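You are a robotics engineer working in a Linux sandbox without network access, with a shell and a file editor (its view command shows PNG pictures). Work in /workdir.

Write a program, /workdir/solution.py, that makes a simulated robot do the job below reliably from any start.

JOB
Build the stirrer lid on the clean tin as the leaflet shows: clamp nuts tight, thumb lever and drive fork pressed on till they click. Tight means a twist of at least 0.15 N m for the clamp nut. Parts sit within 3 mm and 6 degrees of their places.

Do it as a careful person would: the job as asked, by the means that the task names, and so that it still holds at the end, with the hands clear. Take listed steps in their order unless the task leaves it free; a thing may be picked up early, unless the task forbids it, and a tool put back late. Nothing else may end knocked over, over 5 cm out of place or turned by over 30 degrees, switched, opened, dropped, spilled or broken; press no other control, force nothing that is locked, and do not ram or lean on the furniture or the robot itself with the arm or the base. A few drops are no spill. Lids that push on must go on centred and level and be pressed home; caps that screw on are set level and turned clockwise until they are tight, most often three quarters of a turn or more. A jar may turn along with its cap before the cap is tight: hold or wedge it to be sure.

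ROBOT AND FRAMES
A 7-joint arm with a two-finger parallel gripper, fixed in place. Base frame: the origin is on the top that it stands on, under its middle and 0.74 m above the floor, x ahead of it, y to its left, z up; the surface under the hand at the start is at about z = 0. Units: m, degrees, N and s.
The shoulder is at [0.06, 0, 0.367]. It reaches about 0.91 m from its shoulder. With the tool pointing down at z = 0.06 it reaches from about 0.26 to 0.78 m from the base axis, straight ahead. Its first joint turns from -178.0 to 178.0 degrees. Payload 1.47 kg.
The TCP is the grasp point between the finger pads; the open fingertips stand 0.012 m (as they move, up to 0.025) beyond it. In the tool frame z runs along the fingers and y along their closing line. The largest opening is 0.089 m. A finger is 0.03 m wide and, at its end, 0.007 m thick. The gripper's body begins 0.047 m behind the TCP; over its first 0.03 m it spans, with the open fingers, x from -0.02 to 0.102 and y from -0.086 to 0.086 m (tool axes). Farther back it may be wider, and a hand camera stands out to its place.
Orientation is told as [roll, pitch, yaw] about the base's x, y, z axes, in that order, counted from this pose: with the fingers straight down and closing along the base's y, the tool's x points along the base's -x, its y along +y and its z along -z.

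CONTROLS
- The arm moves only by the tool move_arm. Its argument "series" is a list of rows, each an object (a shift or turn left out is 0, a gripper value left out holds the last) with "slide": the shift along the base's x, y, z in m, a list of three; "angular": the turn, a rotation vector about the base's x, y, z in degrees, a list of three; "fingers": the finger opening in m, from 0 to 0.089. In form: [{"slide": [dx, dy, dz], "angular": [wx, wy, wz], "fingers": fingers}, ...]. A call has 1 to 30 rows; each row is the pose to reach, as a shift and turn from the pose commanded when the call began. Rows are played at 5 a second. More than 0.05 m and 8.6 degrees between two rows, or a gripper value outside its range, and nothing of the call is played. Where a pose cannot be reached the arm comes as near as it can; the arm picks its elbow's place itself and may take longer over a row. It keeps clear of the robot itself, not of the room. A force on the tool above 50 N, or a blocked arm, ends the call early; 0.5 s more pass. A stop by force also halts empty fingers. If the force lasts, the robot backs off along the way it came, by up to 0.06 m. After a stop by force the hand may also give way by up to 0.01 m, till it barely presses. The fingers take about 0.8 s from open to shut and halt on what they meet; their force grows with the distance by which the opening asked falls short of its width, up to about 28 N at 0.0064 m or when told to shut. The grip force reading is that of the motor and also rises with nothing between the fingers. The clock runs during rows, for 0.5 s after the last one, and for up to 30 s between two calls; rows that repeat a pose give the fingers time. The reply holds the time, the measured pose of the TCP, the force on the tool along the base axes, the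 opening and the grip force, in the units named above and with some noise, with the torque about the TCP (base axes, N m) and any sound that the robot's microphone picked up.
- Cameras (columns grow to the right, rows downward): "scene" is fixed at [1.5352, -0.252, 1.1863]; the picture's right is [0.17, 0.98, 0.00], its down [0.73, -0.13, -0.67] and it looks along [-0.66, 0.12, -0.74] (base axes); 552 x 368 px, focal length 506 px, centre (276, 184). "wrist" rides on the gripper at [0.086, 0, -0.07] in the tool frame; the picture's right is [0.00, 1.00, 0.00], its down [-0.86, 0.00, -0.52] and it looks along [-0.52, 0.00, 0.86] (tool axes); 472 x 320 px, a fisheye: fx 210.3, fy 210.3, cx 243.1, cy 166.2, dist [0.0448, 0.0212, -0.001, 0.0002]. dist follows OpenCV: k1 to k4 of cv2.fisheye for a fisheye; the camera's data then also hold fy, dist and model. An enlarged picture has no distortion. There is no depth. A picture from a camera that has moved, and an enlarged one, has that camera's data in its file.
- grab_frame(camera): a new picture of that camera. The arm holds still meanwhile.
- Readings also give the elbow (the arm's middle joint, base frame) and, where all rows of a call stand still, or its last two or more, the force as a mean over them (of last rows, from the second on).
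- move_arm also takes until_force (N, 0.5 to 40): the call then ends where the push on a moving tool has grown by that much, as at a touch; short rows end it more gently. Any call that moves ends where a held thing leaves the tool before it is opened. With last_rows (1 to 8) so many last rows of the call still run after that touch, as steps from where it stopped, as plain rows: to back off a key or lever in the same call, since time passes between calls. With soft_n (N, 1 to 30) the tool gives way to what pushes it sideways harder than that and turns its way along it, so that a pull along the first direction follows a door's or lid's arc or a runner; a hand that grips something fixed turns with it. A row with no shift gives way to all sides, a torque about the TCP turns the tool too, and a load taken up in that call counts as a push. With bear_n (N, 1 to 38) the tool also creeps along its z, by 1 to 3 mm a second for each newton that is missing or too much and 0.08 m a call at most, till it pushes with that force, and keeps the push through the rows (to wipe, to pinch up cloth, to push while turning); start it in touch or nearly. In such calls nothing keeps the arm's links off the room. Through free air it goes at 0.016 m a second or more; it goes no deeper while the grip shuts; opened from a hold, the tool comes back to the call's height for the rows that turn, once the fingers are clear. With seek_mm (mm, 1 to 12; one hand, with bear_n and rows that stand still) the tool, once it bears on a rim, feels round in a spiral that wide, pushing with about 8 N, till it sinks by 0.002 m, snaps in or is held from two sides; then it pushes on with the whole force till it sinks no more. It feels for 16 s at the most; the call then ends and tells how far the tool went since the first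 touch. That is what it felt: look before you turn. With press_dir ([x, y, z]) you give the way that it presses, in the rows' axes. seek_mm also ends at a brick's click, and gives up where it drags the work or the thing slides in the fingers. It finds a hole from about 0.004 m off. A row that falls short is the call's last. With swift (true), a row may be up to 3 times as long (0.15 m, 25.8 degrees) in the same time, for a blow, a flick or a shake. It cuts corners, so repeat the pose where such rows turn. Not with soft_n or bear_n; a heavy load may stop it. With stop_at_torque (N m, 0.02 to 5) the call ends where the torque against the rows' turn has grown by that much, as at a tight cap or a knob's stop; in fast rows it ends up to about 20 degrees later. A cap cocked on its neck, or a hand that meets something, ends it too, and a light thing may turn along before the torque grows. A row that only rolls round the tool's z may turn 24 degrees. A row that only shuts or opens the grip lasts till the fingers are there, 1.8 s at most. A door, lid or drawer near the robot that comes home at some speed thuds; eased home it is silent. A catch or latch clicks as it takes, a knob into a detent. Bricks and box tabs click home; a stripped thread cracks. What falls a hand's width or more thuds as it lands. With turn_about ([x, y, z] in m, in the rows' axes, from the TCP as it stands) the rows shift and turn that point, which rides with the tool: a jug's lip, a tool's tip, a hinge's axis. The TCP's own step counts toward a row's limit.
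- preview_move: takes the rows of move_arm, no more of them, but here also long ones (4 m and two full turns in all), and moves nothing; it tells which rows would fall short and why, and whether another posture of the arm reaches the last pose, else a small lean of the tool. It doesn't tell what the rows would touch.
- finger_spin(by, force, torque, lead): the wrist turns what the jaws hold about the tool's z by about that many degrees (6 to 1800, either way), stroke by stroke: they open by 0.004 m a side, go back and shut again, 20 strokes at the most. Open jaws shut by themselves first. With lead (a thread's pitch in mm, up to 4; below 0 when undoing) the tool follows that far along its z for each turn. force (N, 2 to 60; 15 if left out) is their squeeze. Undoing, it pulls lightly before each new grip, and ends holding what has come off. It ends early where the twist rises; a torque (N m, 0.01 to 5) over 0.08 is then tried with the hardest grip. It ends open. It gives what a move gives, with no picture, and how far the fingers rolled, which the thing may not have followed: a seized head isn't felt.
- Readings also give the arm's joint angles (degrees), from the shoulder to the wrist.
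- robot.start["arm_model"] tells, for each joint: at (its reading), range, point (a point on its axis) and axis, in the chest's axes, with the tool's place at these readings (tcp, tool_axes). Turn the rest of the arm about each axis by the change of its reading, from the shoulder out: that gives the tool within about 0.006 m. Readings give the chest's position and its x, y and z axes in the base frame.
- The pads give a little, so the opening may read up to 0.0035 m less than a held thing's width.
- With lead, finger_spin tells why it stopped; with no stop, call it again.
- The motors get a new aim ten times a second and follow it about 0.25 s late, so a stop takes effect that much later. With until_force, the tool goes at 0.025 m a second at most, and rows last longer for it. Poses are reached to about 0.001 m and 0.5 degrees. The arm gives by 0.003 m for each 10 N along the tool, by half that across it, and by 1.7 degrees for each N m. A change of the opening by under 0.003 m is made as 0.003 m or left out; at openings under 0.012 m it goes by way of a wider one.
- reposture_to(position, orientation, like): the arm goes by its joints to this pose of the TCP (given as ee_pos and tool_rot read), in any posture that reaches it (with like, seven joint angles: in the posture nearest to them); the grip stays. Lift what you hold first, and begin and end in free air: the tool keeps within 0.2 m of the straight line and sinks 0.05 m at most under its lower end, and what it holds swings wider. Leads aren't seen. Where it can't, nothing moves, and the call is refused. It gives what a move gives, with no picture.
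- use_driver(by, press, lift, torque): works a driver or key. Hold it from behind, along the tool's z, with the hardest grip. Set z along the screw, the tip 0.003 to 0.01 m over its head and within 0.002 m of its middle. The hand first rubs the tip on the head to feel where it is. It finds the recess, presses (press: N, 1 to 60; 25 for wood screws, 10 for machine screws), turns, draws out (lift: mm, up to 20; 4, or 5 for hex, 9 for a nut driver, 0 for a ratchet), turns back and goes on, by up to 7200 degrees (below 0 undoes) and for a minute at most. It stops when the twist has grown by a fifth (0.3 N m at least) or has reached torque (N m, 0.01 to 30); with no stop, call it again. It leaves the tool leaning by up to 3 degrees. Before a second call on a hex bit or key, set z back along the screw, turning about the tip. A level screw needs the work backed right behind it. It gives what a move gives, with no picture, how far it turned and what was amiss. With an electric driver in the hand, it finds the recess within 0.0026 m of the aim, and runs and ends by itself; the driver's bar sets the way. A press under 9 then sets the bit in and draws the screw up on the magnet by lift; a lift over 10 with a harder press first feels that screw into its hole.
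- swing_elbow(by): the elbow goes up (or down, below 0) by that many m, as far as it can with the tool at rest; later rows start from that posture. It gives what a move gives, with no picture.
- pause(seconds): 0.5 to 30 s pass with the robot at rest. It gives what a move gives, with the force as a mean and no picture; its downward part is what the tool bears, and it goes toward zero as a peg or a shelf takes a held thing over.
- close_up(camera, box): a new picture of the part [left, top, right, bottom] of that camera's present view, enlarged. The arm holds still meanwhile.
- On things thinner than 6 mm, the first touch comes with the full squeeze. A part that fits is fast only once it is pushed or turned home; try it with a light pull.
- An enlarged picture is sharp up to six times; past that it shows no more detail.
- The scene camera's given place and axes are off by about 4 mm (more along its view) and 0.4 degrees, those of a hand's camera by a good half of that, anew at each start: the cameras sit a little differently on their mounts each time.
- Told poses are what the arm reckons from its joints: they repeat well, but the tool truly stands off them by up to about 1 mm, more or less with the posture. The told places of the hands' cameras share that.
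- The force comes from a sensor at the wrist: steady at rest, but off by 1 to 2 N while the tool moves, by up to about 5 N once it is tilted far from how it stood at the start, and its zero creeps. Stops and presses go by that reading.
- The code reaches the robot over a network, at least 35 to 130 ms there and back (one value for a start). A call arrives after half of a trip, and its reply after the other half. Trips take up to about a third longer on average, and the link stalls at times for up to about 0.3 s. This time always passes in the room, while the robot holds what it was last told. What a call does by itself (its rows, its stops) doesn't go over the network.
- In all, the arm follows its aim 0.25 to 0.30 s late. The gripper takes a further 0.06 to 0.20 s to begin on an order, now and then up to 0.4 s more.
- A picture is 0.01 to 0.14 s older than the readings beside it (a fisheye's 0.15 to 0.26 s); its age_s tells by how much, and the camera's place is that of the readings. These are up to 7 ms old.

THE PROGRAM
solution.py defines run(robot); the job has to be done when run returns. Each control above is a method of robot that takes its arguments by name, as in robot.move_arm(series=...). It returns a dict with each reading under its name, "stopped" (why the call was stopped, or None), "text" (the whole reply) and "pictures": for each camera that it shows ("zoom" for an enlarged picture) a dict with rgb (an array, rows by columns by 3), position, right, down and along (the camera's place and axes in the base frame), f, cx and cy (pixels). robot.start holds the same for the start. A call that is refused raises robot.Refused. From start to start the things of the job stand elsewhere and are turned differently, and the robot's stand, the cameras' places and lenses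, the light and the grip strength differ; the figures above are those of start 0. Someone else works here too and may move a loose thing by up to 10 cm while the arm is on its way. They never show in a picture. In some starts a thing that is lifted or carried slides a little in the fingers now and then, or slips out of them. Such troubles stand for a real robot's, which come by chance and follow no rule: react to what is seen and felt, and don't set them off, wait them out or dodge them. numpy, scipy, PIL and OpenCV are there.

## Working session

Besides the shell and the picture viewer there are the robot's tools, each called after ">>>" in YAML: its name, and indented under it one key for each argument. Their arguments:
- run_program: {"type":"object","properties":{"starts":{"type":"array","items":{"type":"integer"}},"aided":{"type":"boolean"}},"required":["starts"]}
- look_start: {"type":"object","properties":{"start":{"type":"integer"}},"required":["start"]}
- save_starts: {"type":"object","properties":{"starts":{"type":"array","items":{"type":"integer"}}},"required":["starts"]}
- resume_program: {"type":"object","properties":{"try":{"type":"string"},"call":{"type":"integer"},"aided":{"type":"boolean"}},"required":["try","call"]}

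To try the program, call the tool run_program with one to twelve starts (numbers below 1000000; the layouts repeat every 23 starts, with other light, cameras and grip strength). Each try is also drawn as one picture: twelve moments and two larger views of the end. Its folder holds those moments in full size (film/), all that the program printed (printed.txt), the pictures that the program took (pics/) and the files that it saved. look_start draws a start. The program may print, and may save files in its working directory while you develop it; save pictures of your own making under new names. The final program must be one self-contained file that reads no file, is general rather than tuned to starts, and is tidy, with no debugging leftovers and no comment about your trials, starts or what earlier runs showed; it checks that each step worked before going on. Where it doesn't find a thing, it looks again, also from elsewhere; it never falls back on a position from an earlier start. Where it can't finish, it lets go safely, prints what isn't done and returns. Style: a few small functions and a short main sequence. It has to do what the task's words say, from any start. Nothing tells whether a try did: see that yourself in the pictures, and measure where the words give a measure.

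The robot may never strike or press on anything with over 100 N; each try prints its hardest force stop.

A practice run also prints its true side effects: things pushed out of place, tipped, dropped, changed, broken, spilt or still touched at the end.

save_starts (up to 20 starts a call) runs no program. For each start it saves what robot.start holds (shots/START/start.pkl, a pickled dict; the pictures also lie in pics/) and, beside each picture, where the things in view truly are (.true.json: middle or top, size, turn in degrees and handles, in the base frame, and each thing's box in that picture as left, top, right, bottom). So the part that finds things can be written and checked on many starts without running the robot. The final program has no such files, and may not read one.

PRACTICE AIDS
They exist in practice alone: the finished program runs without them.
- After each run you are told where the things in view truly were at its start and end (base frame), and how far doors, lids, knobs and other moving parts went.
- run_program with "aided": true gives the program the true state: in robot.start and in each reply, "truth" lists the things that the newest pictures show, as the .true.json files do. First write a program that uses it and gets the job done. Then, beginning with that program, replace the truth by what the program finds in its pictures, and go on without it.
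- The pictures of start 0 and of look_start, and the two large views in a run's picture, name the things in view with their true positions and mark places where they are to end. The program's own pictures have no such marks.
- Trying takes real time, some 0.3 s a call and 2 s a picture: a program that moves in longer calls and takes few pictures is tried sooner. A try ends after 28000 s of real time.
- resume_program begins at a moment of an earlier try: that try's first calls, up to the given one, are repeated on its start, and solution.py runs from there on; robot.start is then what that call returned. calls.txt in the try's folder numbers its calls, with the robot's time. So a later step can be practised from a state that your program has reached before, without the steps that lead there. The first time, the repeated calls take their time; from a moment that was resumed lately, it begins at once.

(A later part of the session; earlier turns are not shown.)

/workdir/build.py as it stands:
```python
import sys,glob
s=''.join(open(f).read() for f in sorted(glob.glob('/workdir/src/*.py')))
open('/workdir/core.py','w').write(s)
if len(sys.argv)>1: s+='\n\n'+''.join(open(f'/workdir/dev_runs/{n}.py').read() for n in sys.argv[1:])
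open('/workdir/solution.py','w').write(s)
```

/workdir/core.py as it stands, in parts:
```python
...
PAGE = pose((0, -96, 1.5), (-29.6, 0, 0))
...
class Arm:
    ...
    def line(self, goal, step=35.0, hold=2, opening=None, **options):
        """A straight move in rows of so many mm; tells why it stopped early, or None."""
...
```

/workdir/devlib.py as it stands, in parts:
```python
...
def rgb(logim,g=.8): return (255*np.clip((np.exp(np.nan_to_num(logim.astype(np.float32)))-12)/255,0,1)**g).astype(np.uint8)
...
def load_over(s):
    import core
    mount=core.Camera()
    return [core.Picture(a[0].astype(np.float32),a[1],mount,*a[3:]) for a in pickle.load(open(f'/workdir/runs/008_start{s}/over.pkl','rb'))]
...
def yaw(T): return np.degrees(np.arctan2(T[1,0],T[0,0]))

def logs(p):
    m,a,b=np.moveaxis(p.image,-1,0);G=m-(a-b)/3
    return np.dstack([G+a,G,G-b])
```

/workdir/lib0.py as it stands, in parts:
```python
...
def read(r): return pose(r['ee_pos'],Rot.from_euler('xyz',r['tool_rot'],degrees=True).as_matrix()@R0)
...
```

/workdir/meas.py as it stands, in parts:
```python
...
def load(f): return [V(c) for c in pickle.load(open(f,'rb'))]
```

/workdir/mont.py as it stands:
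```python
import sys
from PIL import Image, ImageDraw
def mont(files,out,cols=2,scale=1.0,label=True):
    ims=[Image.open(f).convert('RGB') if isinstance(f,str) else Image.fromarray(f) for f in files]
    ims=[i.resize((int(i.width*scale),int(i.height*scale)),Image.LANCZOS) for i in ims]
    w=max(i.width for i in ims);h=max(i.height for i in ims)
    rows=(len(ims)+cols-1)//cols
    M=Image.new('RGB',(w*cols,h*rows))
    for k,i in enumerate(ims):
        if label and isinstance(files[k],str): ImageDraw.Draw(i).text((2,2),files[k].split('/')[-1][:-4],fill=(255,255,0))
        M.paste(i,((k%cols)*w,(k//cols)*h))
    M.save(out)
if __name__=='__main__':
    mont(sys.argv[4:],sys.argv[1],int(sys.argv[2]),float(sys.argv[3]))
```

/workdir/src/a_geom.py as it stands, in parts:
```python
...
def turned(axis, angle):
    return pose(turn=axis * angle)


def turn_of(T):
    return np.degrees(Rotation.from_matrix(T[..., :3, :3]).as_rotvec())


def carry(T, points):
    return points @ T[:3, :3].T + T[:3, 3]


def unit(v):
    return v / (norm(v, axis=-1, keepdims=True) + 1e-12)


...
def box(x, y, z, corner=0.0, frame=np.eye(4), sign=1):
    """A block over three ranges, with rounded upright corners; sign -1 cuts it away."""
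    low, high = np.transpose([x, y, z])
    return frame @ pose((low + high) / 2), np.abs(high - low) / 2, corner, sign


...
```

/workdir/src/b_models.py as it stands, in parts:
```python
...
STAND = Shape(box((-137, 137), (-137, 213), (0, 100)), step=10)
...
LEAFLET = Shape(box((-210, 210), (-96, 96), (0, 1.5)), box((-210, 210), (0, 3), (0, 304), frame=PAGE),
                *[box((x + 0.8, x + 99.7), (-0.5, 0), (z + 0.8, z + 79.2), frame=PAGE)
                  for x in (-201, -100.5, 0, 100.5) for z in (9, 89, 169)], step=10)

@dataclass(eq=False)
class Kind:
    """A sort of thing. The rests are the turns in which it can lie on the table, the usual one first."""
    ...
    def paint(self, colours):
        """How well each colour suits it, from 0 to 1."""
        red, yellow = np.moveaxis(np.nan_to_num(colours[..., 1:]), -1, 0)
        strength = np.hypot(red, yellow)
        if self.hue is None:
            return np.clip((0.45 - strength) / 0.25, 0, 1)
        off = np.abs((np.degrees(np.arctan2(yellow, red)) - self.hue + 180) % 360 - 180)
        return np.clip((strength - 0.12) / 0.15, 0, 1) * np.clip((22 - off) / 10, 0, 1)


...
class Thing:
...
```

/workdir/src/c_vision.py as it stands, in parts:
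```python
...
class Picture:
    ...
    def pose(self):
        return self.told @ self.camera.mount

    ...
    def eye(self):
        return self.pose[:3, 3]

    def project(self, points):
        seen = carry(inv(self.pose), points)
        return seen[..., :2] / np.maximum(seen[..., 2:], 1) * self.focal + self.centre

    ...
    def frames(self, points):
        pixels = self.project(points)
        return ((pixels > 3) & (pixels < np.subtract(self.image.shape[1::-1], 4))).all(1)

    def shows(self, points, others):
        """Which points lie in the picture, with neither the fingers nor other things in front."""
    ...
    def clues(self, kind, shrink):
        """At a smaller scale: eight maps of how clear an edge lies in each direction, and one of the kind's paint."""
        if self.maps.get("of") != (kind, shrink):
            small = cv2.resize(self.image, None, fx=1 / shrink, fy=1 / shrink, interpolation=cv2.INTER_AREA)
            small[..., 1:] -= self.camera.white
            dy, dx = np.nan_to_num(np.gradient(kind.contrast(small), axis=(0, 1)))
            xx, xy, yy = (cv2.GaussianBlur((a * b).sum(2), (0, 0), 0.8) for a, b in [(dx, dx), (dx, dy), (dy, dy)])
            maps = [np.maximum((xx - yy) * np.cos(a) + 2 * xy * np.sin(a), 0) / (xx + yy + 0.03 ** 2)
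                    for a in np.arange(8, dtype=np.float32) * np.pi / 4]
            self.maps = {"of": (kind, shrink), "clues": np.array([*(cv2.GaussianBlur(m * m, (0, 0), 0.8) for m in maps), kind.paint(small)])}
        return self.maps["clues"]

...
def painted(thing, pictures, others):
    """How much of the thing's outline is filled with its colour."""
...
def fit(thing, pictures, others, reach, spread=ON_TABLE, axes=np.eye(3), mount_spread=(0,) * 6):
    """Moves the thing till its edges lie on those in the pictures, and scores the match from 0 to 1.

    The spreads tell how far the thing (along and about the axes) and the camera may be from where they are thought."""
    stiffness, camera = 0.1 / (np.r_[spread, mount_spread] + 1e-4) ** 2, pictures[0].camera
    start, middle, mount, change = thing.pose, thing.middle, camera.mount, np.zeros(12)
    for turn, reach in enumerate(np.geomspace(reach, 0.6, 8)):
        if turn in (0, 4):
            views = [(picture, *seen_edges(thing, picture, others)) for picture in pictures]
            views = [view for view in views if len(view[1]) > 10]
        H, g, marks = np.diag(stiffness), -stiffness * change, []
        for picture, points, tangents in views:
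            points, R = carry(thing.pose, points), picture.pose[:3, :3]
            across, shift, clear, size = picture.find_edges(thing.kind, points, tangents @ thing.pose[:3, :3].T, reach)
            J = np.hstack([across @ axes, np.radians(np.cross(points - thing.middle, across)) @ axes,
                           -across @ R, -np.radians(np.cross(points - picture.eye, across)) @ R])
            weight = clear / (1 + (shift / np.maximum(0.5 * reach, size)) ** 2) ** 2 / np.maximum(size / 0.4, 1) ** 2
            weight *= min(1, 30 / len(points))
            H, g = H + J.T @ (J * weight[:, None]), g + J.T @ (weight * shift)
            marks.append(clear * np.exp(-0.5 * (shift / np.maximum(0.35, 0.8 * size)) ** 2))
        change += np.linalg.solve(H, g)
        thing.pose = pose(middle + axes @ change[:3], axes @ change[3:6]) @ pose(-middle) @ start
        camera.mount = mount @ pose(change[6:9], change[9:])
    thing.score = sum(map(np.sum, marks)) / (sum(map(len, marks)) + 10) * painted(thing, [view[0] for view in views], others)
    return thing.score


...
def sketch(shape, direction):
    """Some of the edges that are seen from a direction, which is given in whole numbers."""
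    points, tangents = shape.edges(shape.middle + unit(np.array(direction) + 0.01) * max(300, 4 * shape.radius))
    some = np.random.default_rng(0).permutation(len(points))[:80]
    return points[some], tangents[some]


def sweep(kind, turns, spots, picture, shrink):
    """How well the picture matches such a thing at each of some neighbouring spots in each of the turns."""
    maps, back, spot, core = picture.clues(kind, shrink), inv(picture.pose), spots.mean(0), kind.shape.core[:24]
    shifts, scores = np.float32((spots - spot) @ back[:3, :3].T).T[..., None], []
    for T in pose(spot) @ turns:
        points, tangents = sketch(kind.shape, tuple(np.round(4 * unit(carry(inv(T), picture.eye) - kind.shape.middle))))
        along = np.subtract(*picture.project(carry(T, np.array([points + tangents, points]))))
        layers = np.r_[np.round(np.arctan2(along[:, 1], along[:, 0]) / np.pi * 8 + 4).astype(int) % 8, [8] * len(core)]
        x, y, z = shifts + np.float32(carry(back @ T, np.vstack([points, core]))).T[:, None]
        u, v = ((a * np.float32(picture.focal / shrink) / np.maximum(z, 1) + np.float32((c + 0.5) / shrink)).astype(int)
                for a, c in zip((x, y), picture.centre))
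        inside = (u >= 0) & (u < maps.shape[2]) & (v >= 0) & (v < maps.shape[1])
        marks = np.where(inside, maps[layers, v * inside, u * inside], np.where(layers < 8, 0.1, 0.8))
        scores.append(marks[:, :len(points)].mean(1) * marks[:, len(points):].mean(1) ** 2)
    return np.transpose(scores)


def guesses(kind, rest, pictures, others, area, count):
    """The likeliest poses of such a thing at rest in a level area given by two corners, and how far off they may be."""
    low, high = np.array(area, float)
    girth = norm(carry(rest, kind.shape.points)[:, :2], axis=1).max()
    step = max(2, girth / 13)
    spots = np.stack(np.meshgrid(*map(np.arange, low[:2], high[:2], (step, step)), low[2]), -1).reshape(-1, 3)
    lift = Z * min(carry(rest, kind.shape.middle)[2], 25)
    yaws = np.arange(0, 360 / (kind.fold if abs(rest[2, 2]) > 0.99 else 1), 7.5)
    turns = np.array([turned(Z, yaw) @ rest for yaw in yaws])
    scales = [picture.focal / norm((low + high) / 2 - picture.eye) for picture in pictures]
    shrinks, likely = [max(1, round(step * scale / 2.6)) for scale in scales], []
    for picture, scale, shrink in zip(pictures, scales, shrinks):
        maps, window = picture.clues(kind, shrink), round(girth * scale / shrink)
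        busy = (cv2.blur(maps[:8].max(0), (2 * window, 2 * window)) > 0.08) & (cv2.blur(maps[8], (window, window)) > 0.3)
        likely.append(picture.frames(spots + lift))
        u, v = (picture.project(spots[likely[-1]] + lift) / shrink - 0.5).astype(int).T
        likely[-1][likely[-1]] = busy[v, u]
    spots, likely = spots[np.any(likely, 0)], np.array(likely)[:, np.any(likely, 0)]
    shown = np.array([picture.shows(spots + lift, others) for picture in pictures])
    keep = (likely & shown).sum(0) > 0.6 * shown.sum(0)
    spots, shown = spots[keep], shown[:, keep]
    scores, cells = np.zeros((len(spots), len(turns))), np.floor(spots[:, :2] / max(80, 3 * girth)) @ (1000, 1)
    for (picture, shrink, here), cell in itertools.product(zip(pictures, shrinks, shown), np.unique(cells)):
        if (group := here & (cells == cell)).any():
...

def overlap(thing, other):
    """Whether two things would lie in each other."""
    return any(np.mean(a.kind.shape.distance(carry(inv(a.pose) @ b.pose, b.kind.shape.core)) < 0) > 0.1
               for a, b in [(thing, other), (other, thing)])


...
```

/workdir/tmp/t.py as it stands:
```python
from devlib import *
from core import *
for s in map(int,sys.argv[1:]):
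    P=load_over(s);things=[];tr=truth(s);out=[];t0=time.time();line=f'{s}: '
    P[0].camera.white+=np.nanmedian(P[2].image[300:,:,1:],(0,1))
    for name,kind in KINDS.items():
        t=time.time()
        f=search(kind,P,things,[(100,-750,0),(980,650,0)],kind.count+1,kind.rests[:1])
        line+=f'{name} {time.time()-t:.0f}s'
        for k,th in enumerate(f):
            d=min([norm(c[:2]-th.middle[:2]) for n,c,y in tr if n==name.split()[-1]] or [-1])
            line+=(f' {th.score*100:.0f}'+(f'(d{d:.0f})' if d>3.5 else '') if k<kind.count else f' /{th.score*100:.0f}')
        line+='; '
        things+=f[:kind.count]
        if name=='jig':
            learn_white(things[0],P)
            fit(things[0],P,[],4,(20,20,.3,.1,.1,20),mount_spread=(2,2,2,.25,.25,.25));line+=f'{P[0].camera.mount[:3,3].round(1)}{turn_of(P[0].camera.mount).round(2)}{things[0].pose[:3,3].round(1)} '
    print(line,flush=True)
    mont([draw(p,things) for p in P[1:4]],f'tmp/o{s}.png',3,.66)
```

View /workdir/tmp/o.png

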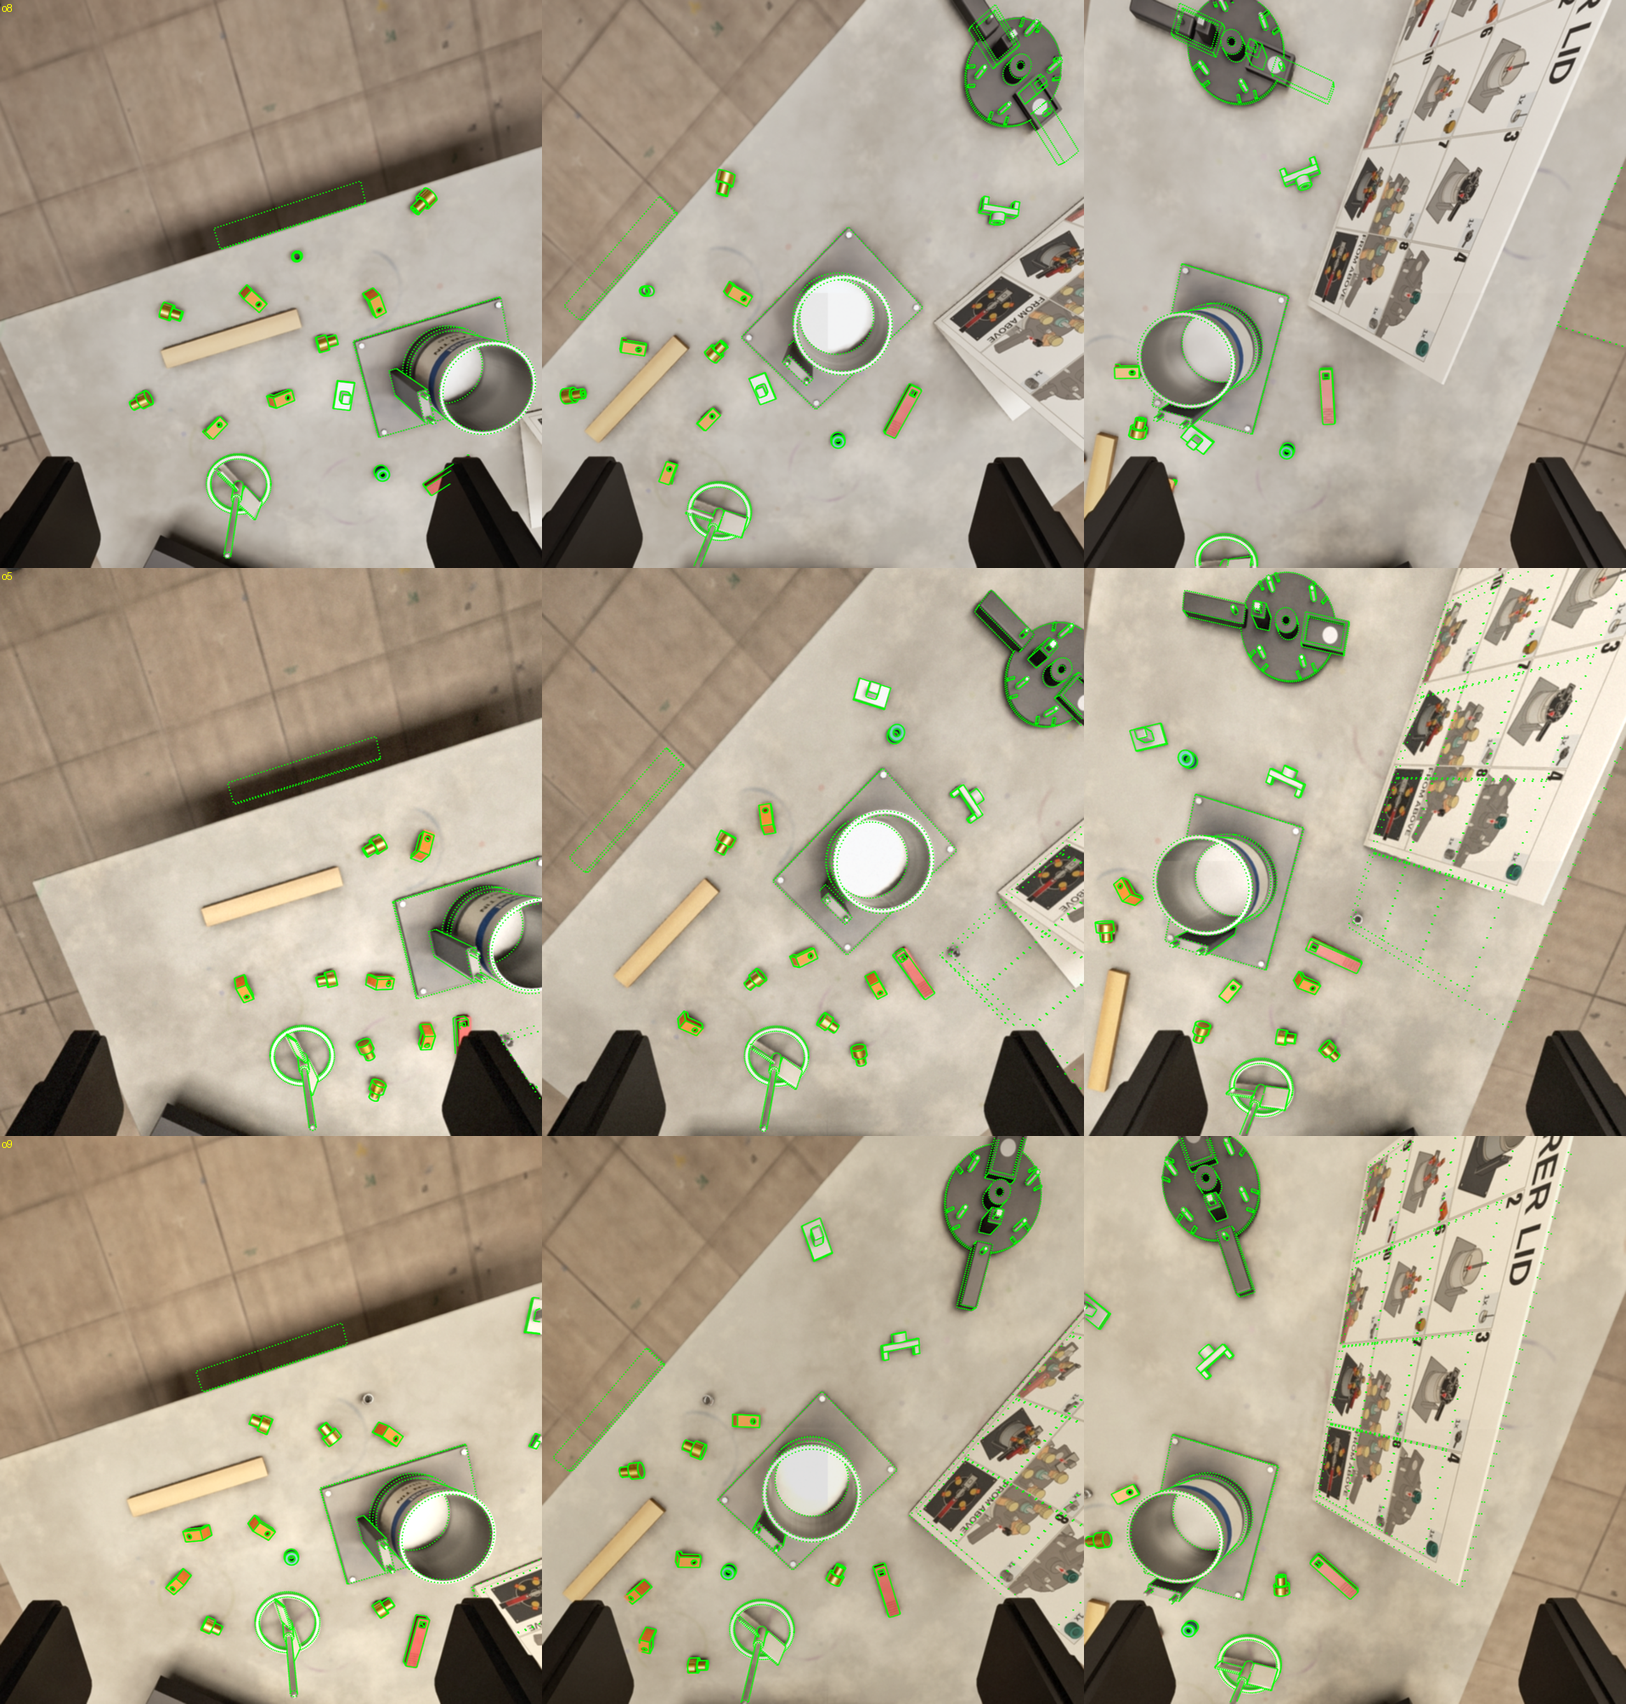

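```bash
cd /workdir && python - <<'E'
s=open('/workdir/src/c_vision.py').read()
a=s.index('def sweep(');b=s.index('def overlap(')
s=s[:a]+'''def sweep(kind, turns, spots, picture, shrink):
    """For such a thing at some neighbouring spots in each of the turns: the match, and the share that is in the picture."""
    maps, back, spot, core = picture.clues(kind, shrink), inv(picture.pose), spots.mean(0), kind.shape.core[:24]
    shifts, results = np.float32((spots - spot) @ back[:3, :3].T).T[..., None], []
    for T in pose(spot) @ turns:
        points, tangents = sketch(kind.shape, tuple(np.round(4 * unit(carry(inv(T), picture.eye) - kind.shape.middle))))
        along = np.subtract(*picture.project(carry(T, np.array([points + tangents, points]))))
        layers = np.r_[np.round(np.arctan2(along[:, 1], along[:, 0]) / np.pi * 8 + 4).astype(int) % 8, [8] * len(core)]
        x, y, z = shifts + np.float32(carry(back @ T, np.vstack([points, core]))).T[:, None]
        u, v = ((a * np.float32(picture.focal / shrink) / np.maximum(z, 1) + np.float32((c + 0.5) / shrink)).astype(int)
                for a, c in zip((x, y), picture.centre))
        inside = (u >= 0) & (u < maps.shape[2]) & (v >= 0) & (v < maps.shape[1])
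        marks = np.where(inside, maps[layers, v * inside, u * inside], layers == 8)
        edges, paint = np.split(marks, [len(points)], 1)
        results.append([edges.mean(1) * paint.mean(1) ** 2, inside[:, :len(points)].mean(1)])
    return np.transpose(results, (1, 2, 0))


def promising(kind, points, picture, shrink, window):
    """Which points have the kind's paint near them or, if it is grey, crossing edges."""
    maps, framed = picture.clues(kind, shrink), picture.frames(points)
    if kind.hue is None:
        edges = np.array([cv2.blur(m, (2 * window, 2 * window)) for m in maps[:8]])
        good = np.minimum(edges[:4], edges[4:]).max(0) > 0.015
    else:
        good = cv2.blur(maps[8], (5, 5)) > 0.3
    u, v = (picture.project(points[framed]) / shrink - 0.5).astype(int).T
    framed[framed] = good[v, u]
    return framed


def guesses(kind, rest, pictures, others, area, count):
    """The likeliest poses of such a thing at rest in a level area given by two corners, and how far off they may be."""
    low, high = np.array(area, float)
    girth = norm(carry(rest, kind.shape.points)[:, :2], axis=1).max()
    step = np.clip(girth / 13, 2, 8)
    spots = np.stack(np.meshgrid(*map(np.arange, low[:2], high[:2], (step, step)), low[2]), -1).reshape(-1, 3)
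    lift = Z * min(carry(rest, kind.shape.middle)[2], 25)
    yaws = np.arange(0, 360 / (kind.fold if abs(rest[2, 2]) > 0.99 else 1), min(10, 100 * step / girth))
    turns = np.array([turned(Z, yaw) @ rest for yaw in yaws])
    scales = [picture.focal / norm((low + high) / 2 - picture.eye) for picture in pictures]
    shrinks = [max(1, round(step * scale / 2.6)) for scale in scales]
    likely = np.array([promising(kind, spots + lift, picture, shrink, round(girth * scale / shrink))
                       for picture, scale, shrink in zip(pictures, scales, shrinks)])
    spots, likely = spots[likely.any(0)], likely[:, likely.any(0)]
    framed, shown = np.array([(p.frames(spots + lift), p.shows(spots + lift, others)) for p in pictures]).transpose(1, 0, 2)
    keep = (likely & shown).sum(0) > 0.6 * shown.sum(0)
    spots, open_to = spots[keep], (shown | ~framed)[:, keep]
    sums, cells = np.zeros((2, len(spots), len(turns))), np.floor(spots[:, :2] / max(80, 2 * girth)) @ (1000, 1)
    for (picture, shrink, here), cell in itertools.product(zip(pictures, shrinks, open_to), np.unique(cells)):
        group = here & (cells == cell)
        if any(picture.frames(spots[group] + girth * way / 2).any() for way in (X, -X, Y, -Y)):
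            sums[:, group] += sweep(kind, turns, spots[group], picture, shrink)
    scores, best = sums[0] / (sums[1] + 0.4), []
    while len(best) < count and scores.max(initial=0) > 0.02:
        spot, turn = np.unravel_index(scores.argmax(), scores.shape)
        best.append(pose(spots[spot]) @ turns[turn])
        scores[np.ix_(norm(spots - spots[spot], axis=1) < 4 * step, np.cos(np.radians(yaws - yaws[turn])) > 0.8)] = 0
        scores[norm(spots - spots[spot], axis=1) < girth] *= 0.8
    return best, step


'''+s[b:]
open('/workdir/src/c_vision.py','w').write(s)
s=open('/workdir/tmp/t.py').read()
s=s.replace("things=[];","things=[Thing(Kind('stand',STAND),np.eye(4))];").replace("things[0]","things[1]").replace("f'{P[0].camera.mount[:3,3].round(1)}{turn_of(P[0].camera.mount).round(2)}{things[1].pose[:3,3].round(1)} '","''")
s+="    pickle.dump(([(t.kind.name,t.pose) for t in things[1:]],P[0].camera.mount,P[0].camera.white),open(f'tmp/w{s}.pkl','wb'))\n"
open('/workdir/tmp/t.py','w').write(s)
E
cp tmp/t.py t_over.py; python build.py && (./py t_over.py 0 1 2 3 4 5 > tmp/a.txt & ./py t_over.py 6 7 8 9 10 11 > tmp/b.txt; wait; cat tmp/a.txt tmp/b.txt)
```

```text
Still running in the background as job /tmp/bash_jobs.1000/18287af8439b (pid 2427).
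```

```bash
cd /workdir; cat tmp/a.txt tmp/b.txt; ps aux | grep t_over | head; free -m
```

```text
0: jig 11s 32 /20; leaflet 22s 31 /21; lid 9s 59 /14; clamp rest 1s 43 /14; paddle 11s 53; lever 1s 65; seal 1s 71; clamp 4s 76 69 66 64 /17; nut 2s 53 51 51 42; slide 12s 63 /30; fork 20s 50 /29; spring 3s 55; 
1: jig 12s 35 /17; leaflet 22s 25 /23; lid 8s 42 /13; clamp rest 1s 31 /13; paddle 9s 45 /20; lever 1s 48(d4); seal 1s 47; clamp 3s 49 48 47 43(d4) /14; nut 2s 46 34 32(d4) 27; slide 12s 51 /29; fork 23s 38 /30; spring 3s 36 /25; 
2: jig 11s 37 /17; leaflet 20s 38 /24; lid 8s 49 /13; clamp rest 1s 19 /13; paddle 9s 66; lever 1s 76; seal 1s 73; clamp 5s 56 53 49 36 /18; nut 2s 52 49 41 40; slide 11s 64 /33; fork 20s 56; spring 3s 53 /24; 
3: jig 9s 50 /15; leaflet 20s 30 /20; lid 9s 57 /9; clamp rest 1s 39 /1; paddle 10s 57; lever 1s 71; seal 1s 63; clamp 3s 63 59 58 54 /11; nut 2s 42 41 39 36; slide 11s 54; fork 18s 43 /19; spring 2s 37 /32; 
4: jig 10s 52 /29; leaflet 22s 44 /23; lid 8s 65 /12; clamp rest 1s 31 /27; paddle 10s 70 /19; lever 1s 83; seal 1s 81; clamp 9s 71 69 68 68 /30; nut 3s 59 56 47 43; slide 13s 68; fork 23s 51 /29; spring 3s 57 /35; 
5: jig 12s 37 /22; leaflet 22s 29(d6) /13; lid 10s 42(d4) /15; clamp rest 1s 19 /7; paddle 11s 39(d5) /14; lever 2s 43; seal 1s 50(d4); clamp 3s 48(d5) 47(d5) 41(d4) 40(d4) /14; nut 3s 28(d7) 27(d8) 24 23(d5); slide 14s 53 /32; fork 25s 40 /36; spring 3s 40 /29; 
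6: jig 10s 55 /20; leaflet 22s 33 /18; lid 9s 57 /15; clamp rest 1s 38 /1; paddle 11s 66 /26; lever 1s 82; seal 1s 78; clamp 3s 79 77 73 72; nut 2s 62 54 54 52; slide 12s 65 /29; fork 21s 59 /31; spring 2s 53 /38; 
7: jig 9s 38 /27; leaflet 19s 40 /21; lid 8s 46(d4) /15; clamp rest 1s 31 /23; paddle 9s 66; lever 1s 77; seal 1s 67; clamp 10s 71 66 66 65 /28; nut 2s 54 51 48 43; slide 10s 64 /41; fork 21s 52; spring 2s 58 /32; 
8: jig 12s 55 /22; leaflet 21s 40 /23; lid 9s 61 /13; clamp rest 1s 35 /11; paddle 9s 69 /12; lever 1s 74; seal 1s 67; clamp 4s 78 76 75 69 /13; nut 2s 59 58 53 53; slide 11s 66; fork 19s 60; spring 2s 54 /43; 
9: jig 10s 44 /19; leaflet 20s 31 /23; lid 9s 59(d5) /19; clamp rest 1s 30(d5) /25; paddle 10s 47(d4); lever 1s 73; seal 1s 63(d4); clamp 5s 60(d4) 58(d5) 57(d4) 57 /21; nut 2s 44(d4) 43(d5) 43 41(d5); slide 13s 65(d5) /36; fork 23s 59(d5) /32; spring 3s 49(d5) /33; 
10: jig 11s 58 /23; leaflet 23s 28(d4) /15; lid 10s 65 /20; clamp rest 1s 52 /1; paddle 9s 59; lever 2s 79; seal 1s 73; clamp 4s 80 74 72 67 /30; nut 2s 49 46 45 39; slide 14s 65; fork 24s 61 /35; spring 3s 56 /32; 
11: jig 12s 47 /18; leaflet 22s 28 /28; lid 10s 58 /16; clamp rest 1s 39 /16; paddle 12s 58 /16; lever 2s 76; seal 1s 77; clamp 8s 75 72 69 66 /23; nut 2s 56 49 46 44; slide 15s 64 /39; fork 28s 53 /35; spring 3s 55 /39; 
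agent     2559  0.0  0.0   4320  2636 ?        S    19:38   0:00 grep t_over
               total        used        free      shared  buff/cache   available
Mem:            3984         241        3836          13          61        3743
Swap:              0           0           0
```

```bash
cd /workdir && (timeout 300 ./py -m cProfile -s tottime t_over.py 11 | head -24 | cut -c1-150) ; cat > tmp/t.py <<'E'
from devlib import *
from core import *
ims=[]
for s,k in ((1,3),(11,3)):
    P=load_over(s);W,m,w=pickle.load(open(f'tmp/w{s}.pkl','rb'));P[0].camera.mount=m
    T=dict(W)['leaflet'];print(T[:3,3],yaw(T))
    A,B=np.meshgrid(np.arange(-230,230,.5),np.arange(320,-20,-.5))
    uv=P[k].project(carry(T@PAGE,np.stack([A,0*A,B],-1))).astype(np.float32)
    im=cv2.remap(rgb(logs(P[k]),1.5),uv,None,cv2.INTER_CUBIC)
    for x in range(-200,201,50):cv2.line(im,((x+230)*2,0),((x+230)*2,15),(255,0,0));cv2.line(im,((x+230)*2,650),((x+230)*2,680),(255,0,0))
    for z in range(0,301,50):cv2.line(im,(0,(320-z)*2),(25,(320-z)*2),(255,0,0));cv2.line(im,(895,(320-z)*2),(920,(320-z)*2),(255,0,0))
    ims.append(im)
mont(ims,'tmp/o.png',2,1)
E
./py tmp/t.py
```

```text
11: jig 13s 47 /18; leaflet 26s 28 /28; lid 11s 58 /16; clamp rest 1s 39 /16; paddle 14s 58 /16; lever 2s 76; seal 1s 77; clamp 11s 75 72 69 66 /23; n
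         16702663 function calls (16686736 primitive calls) in 137.454 seconds

   Ordered by: internal time

   ncalls  tottime  percall  cumtime  percall filename:lineno(function)
     2062   75.355    0.037  108.713    0.053 core.py:389(sweep)
   185823   10.711    0.000   13.373    0.000 core.py:398(<genexpr>)
   496731    8.904    0.000    8.904    0.000 {method 'reduce' of 'numpy.ufunc' objects}
    72891    5.014    0.000    5.734    0.000 core.py:99(distance)
   477835    3.025    0.000    3.025    0.000 {method 'astype' of 'numpy.ndarray' objects}
     3857    2.762    0.001    8.486    0.002 core.py:109(free_way)
   296284    2.041    0.000    2.041    0.000 core.py:31(carry)
   150682    1.531    0.000    3.003    0.000 _linalg.py:557(inv)
    82877    1.516    0.000    3.675    0.000 core.py:279(project)
   191588    1.341    0.000    6.125    0.000 _methods.py:117(_mean)
   359095    1.285    0.000    1.285    0.000 {built-in method numpy.array}
     2122    1.189    0.001    7.350    0.003 core.py:302(clues)
    73128    1.123    0.000    1.853    0.000 _index_tricks_impl.py:344(__getitem__)
       12    1.109    0.092  124.109   10.342 core.py:420(guesses)
      665    0.907    0.001    0.907    0.001 {GaussianBlur}
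   119191    0.877    0.000    2.940    0.000 _linalg.py:2623(norm)
       23    0.858    0.037    0.858    0.037 {method 'encode' of 'ImagingEncoder' objects}
     2956    0.749    0.000    4.055    0.001 core.py:314(find_edges)
[ 5.31267938e+02 -4.52742139e+02  4.13901500e-01] 134.99240421198724
[ 9.41630066e+02  1.23195762e+02 -1.25028414e-02] 134.86559342447237
```

View /workdir/tmp/o.png

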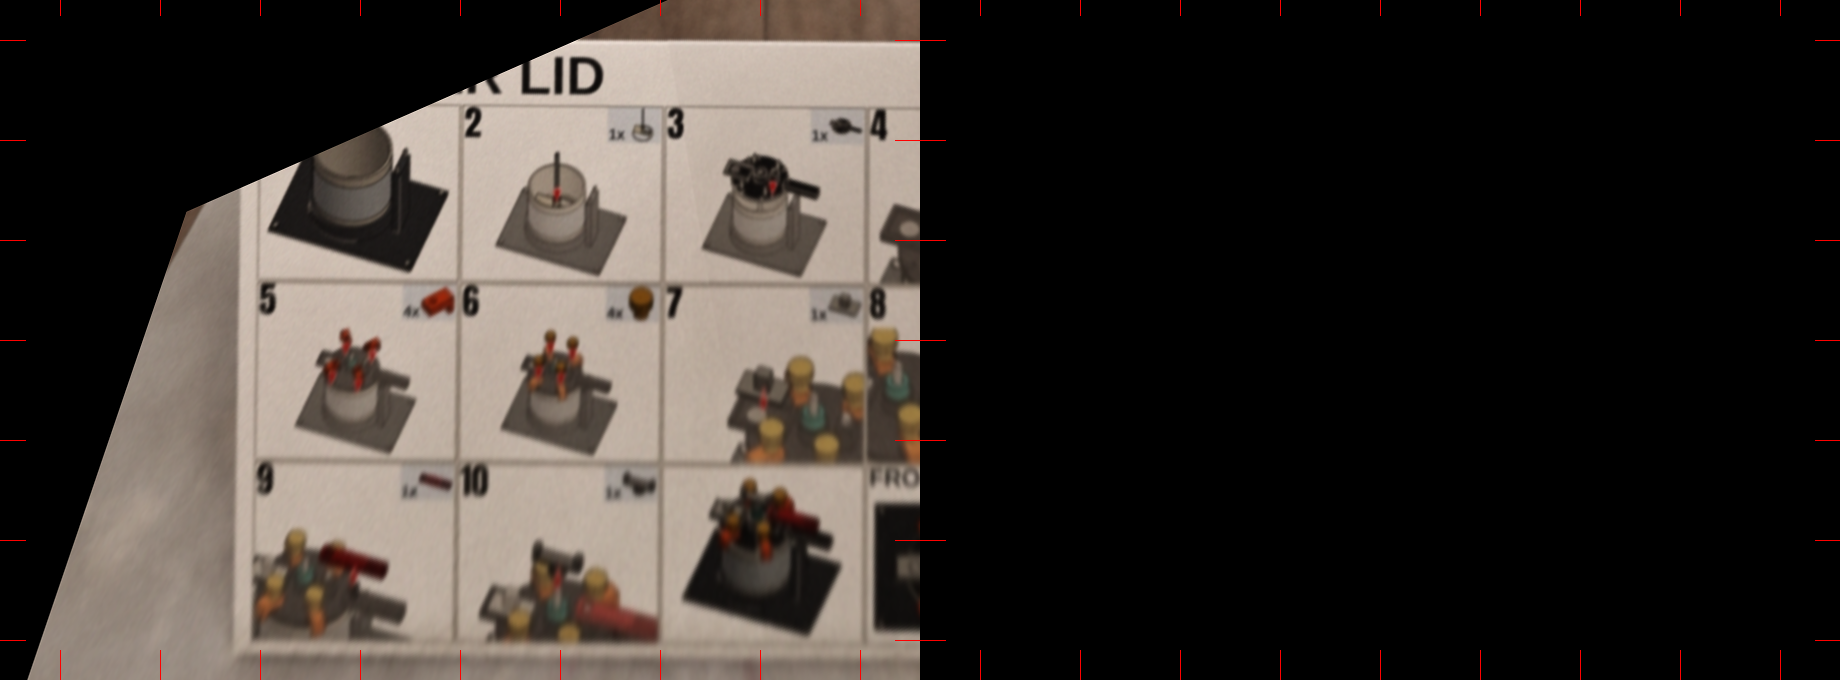

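```bash
cd /workdir && python - <<'E'
s=open('/workdir/src/b_models.py').read()
a=s.index("                *[box((x + 0.8");b=s.index("@dataclass(eq=False)\nclass Kind")
s=s[:a]+'''                *[box((x + 0.8, x + 99.8), (-0.5, 0), (z + 0.8, z + 87.5), frame=PAGE)
                  for x in (-201.2, -100.6, 0, 100.6) for z in (7.5, 95.8, 184.1)],
                box((105, 196), (-1, 0), (12, 75), frame=PAGE), step=10)


'''+s[b:]
open('/workdir/src/b_models.py','w').write(s)
s=open('/workdir/src/c_vision.py').read()
a=s.index('def sweep(');b=s.index('def guesses(')
s=s[:a]+'''def sweep(kind, turns, spots, picture, shrink):
    """For such a thing at some neighbouring spots in each of the turns: the match, and the share that is in the picture."""
    maps, spot, core = picture.clues(kind, shrink), spots.mean(0), kind.shape.core[:16]
    height, width = maps.shape[1:]
    lens = np.c_[np.eye(3, 2) * picture.focal, np.r_[picture.centre + 0.5, shrink]] / shrink @ inv(picture.pose)[:3]
    shifts, results = np.float32(lens[:, :3] @ (spots - spot).T)[:, None], []
    turns = pose(spot) @ turns
    for T, toward in zip(lens @ turns, unit((inv(turns) @ np.r_[picture.eye, 1])[:, :3] - kind.shape.middle)):
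        points, tangents = sketch(kind.shape, tuple(np.round(4 * toward)))
        seen, ahead = carry(T, np.vstack([points, core])), tangents @ T[:, :3].T
        along = ahead * seen[:len(points), 2:] - seen[:len(points)] * ahead[:, 2:]
        layers = np.full((len(seen), 1), 8, np.int32)
        layers[:len(points), 0] = np.round(np.arctan2(along[:, 1], along[:, 0]) / np.pi * 8 + 4) % 8
        x, y, z = shifts + np.float32(seen).T[..., None]
        u, v = (np.clip(a / np.maximum(z, 1), 0, size - 1).astype(np.int32) for a, size in [(x, width), (y, height)])
        edges, paint = np.split(maps.take((layers * height + v) * width + u), [len(points)])
        results.append([np.maximum(edges, 0).mean(0) * np.abs(paint).mean(0) ** 2, (edges >= 0).mean(0)])
    return np.transpose(results, (1, 2, 0))


def promising(kind, points, picture, shrink, window):
    """Which points have the kind's paint near them and, if it is grey, crossing edges."""
    maps, framed = np.maximum(picture.clues(kind, shrink), 0), picture.frames(points)
    good = cv2.blur(maps[8], (5, 5)) > 0.3
    if kind.hue is None:
        edges = np.array([cv2.blur(m, (2 * window, 2 * window)) for m in maps[:8]])
        good = (np.minimum(edges[:4], edges[4:]).max(0) > 0.018) & (cv2.blur(maps[8], (window, window)) > 0.7)
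    u, v = (picture.project(points[framed]) / shrink - 0.5).astype(int).T
    framed[framed] = good[v, u]
    return framed


'''+s[b:]
s=s.replace('''            self.maps = {"of": (kind, shrink), "clues": np.array([*(cv2.GaussianBlur(m * m, (0, 0), 0.8) for m in maps), kind.paint(small)])}
''','''            maps = np.array([*(cv2.GaussianBlur(m * m, (0, 0), 0.8) for m in maps), kind.paint(small)], np.float32)
            maps[:, [0, -1]] = maps[..., [0, -1]] = -1  # the border stands for all that is outside
            self.maps = {"of": (kind, shrink), "clues": maps}
''')
s=s.replace('''    thing.score = sum(map(np.sum, marks)) / (sum(map(len, marks)) + 10) * painted(thing, [view[0] for view in views], others)
''','''    match = sum(map(np.sum, marks)) / (sum(map(len, marks)) + 0.1 * len(thing.kind.shape.points))
    thing.score = match * painted(thing, [view[0] for view in views], others)
''').replace("max(80, 2 * girth)) @","max(120, 2 * girth)) @").replace("[:80]","[:64]")
open('/workdir/src/c_vision.py','w').write(s)
s=open('/workdir/src/b_models.py').read()
s=s.replace("(0.45 - strength) / 0.25","(0.4 - strength) / 0.25")
open('/workdir/src/b_models.py','w').write(s)
E
sed -i "s/    mont(\[draw.*//" t_over.py; python build.py && (./py t_over.py 0 1 2 3 4 5 > tmp/a.txt & ./py t_over.py 6 7 8 9 10 11 > tmp/b.txt; wait; cat tmp/a.txt tmp/b.txt); ./py -c "
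from devlib import *
for s in range(12):
    W=dict(pickle.load(open(f'tmp/w{s}.pkl','rb'))[0]);print(W['leaflet'][:2,3].round(),round(yaw(W['leaflet'])),end='; ')"
```

```text
0: jig 4s 31 /20; leaflet 5s 40 /17; lid 3s 56 /14; clamp rest 1s 42 /14; paddle 4s 54; lever 1s 63; seal 1s 70; clamp 2s 73 67 65 63 /16; nut 2s 52 50 49 41; slide 5s 61 /29; fork 6s 41 /15; spring 2s 55 /23; 
1: jig 3s 34 /16; leaflet 5s 31 /16; lid 3s 40 /13; clamp rest 1s 31 /13; paddle 4s 45 /18; lever 1s 46(d4); seal 2s 45; clamp 3s 48 46 45 42(d4) /19; nut 3s 45 33 27 23; slide 6s 50 /28; fork 6s 35 /30; spring 2s 36; 
2: jig 3s 35 /21; leaflet 5s 43 /13; lid 3s 42 /12; clamp rest 0s 15(d4) /8; paddle 3s 46(d4); lever 1s 55; seal 1s 43; clamp 3s 36(d4) 36(d4) 31(d5) 29(d4) /11; nut 2s 43(d5) 34 31 28(d5); slide 4s 50(d5) /29; fork 6s 43(d4); spring 2s 48(d5) /24; 
3: jig 3s 48 /14; leaflet 4s 37 /17; lid 3s 54 /11; clamp rest 1s 38 /1; paddle 3s 55; lever 1s 68; seal 1s 63; clamp 2s 62 58 56 52 /11; nut 2s 42 40 38 36; slide 4s 53 /23; fork 5s 42; spring 2s 37 /29; 
4: jig 3s 50 /26; leaflet 4s 47 /21; lid 3s 62 /13; clamp rest 1s 26(d161) /20; paddle 4s 68 /16; lever 1s 80; seal 1s 80; clamp 4s 70 68 67 66 /24; nut 3s 58 54 46 40; slide 5s 66 /27; fork 8s 47 /27; spring 2s 58 /36; 
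5: jig 4s 29 /20; leaflet 6s 33(d4) /17; lid 4s 32 /15; clamp rest 1s 23 /8; paddle 4s 42(d4); lever 2s 48(d4); seal 2s 53; clamp 3s 51 46(d5) 43 36 /13; nut 3s 29 28(d4) 26(d4) 23(d4); slide 5s 50 /30; fork 8s 39 /30; spring 3s 42 /23; 
6: jig 3s 53 /17; leaflet 5s 30 /22; lid 3s 54 /14; clamp rest 1s 38 /1; paddle 3s 64 /9; lever 1s 80; seal 1s 77; clamp 2s 75 74 72 70; nut 2s 55 53 53 50; slide 5s 64 /28; fork 6s 57 /22; spring 2s 56 /24; 
7: jig 3s 36 /25; leaflet 5s 38 /19; lid 3s 43(d4) /15; clamp rest 1s 30 /22; paddle 4s 64; lever 1s 73; seal 1s 67; clamp 4s 70 64 64 63 /29; nut 2s 53 51 47 42; slide 5s 63 /42; fork 6s 48; spring 2s 56 /37; 
8: jig 3s 53 /19; leaflet 5s 48 /16; lid 3s 42 /13; clamp rest 1s 34 /11; paddle 3s 67; lever 1s 72; seal 1s 67; clamp 2s 76 74 72 67 /23; nut 2s 57 56 51 51; slide 4s 65 /22; fork 5s 57; spring 2s 53 /41; 
9: jig 3s 42 /18; leaflet 5s 33 /17; lid 3s 56(d5) /14; clamp rest 1s 29(d5) /25; paddle 3s 46(d4); lever 1s 60(d4); seal 1s 63(d4); clamp 2s 59(d4) 57(d5) 56(d4) 55 /21; nut 2s 43(d4) 43(d5) 42 41(d5); slide 4s 64(d5) /29; fork 5s 50(d4) /25; spring 2s 49(d5) /32; 
10: jig 3s 56 /22; leaflet 5s 25(d5) /16; lid 4s 62 /11; clamp rest 1s 50; paddle 3s 54 /12; lever 2s 77; seal 1s 73; clamp 3s 77 72 69 65 /25; nut 2s 49 45 44 37; slide 5s 63; fork 10s 59 /41; spring 3s 55 /31; 
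11: jig 6s 46 /18; leaflet 7s 28 /20; lid 4s 54 /13; clamp rest 1s 38 /16; paddle 4s 54; lever 2s 74; seal 2s 76; clamp 3s 72 70 67 64 /25; nut 3s 55 48 45 42; slide 5s 63 /35; fork 6s 51(d4) /24; spring 3s 55 /24; 
[ 514. -516.] 134; [ 464. -380.] 135; [ 441. -310.] 145; [ 518. -516.] 139; [ 540. -531.] 128; [ 590. -475.] 132; [ 469. -358.] 132; [ 641. -521.] 133; [ 590. -391.] 131; [ 549. -342.] 142; [482. 133.] -35; [ 508. -400.] 134; 
```

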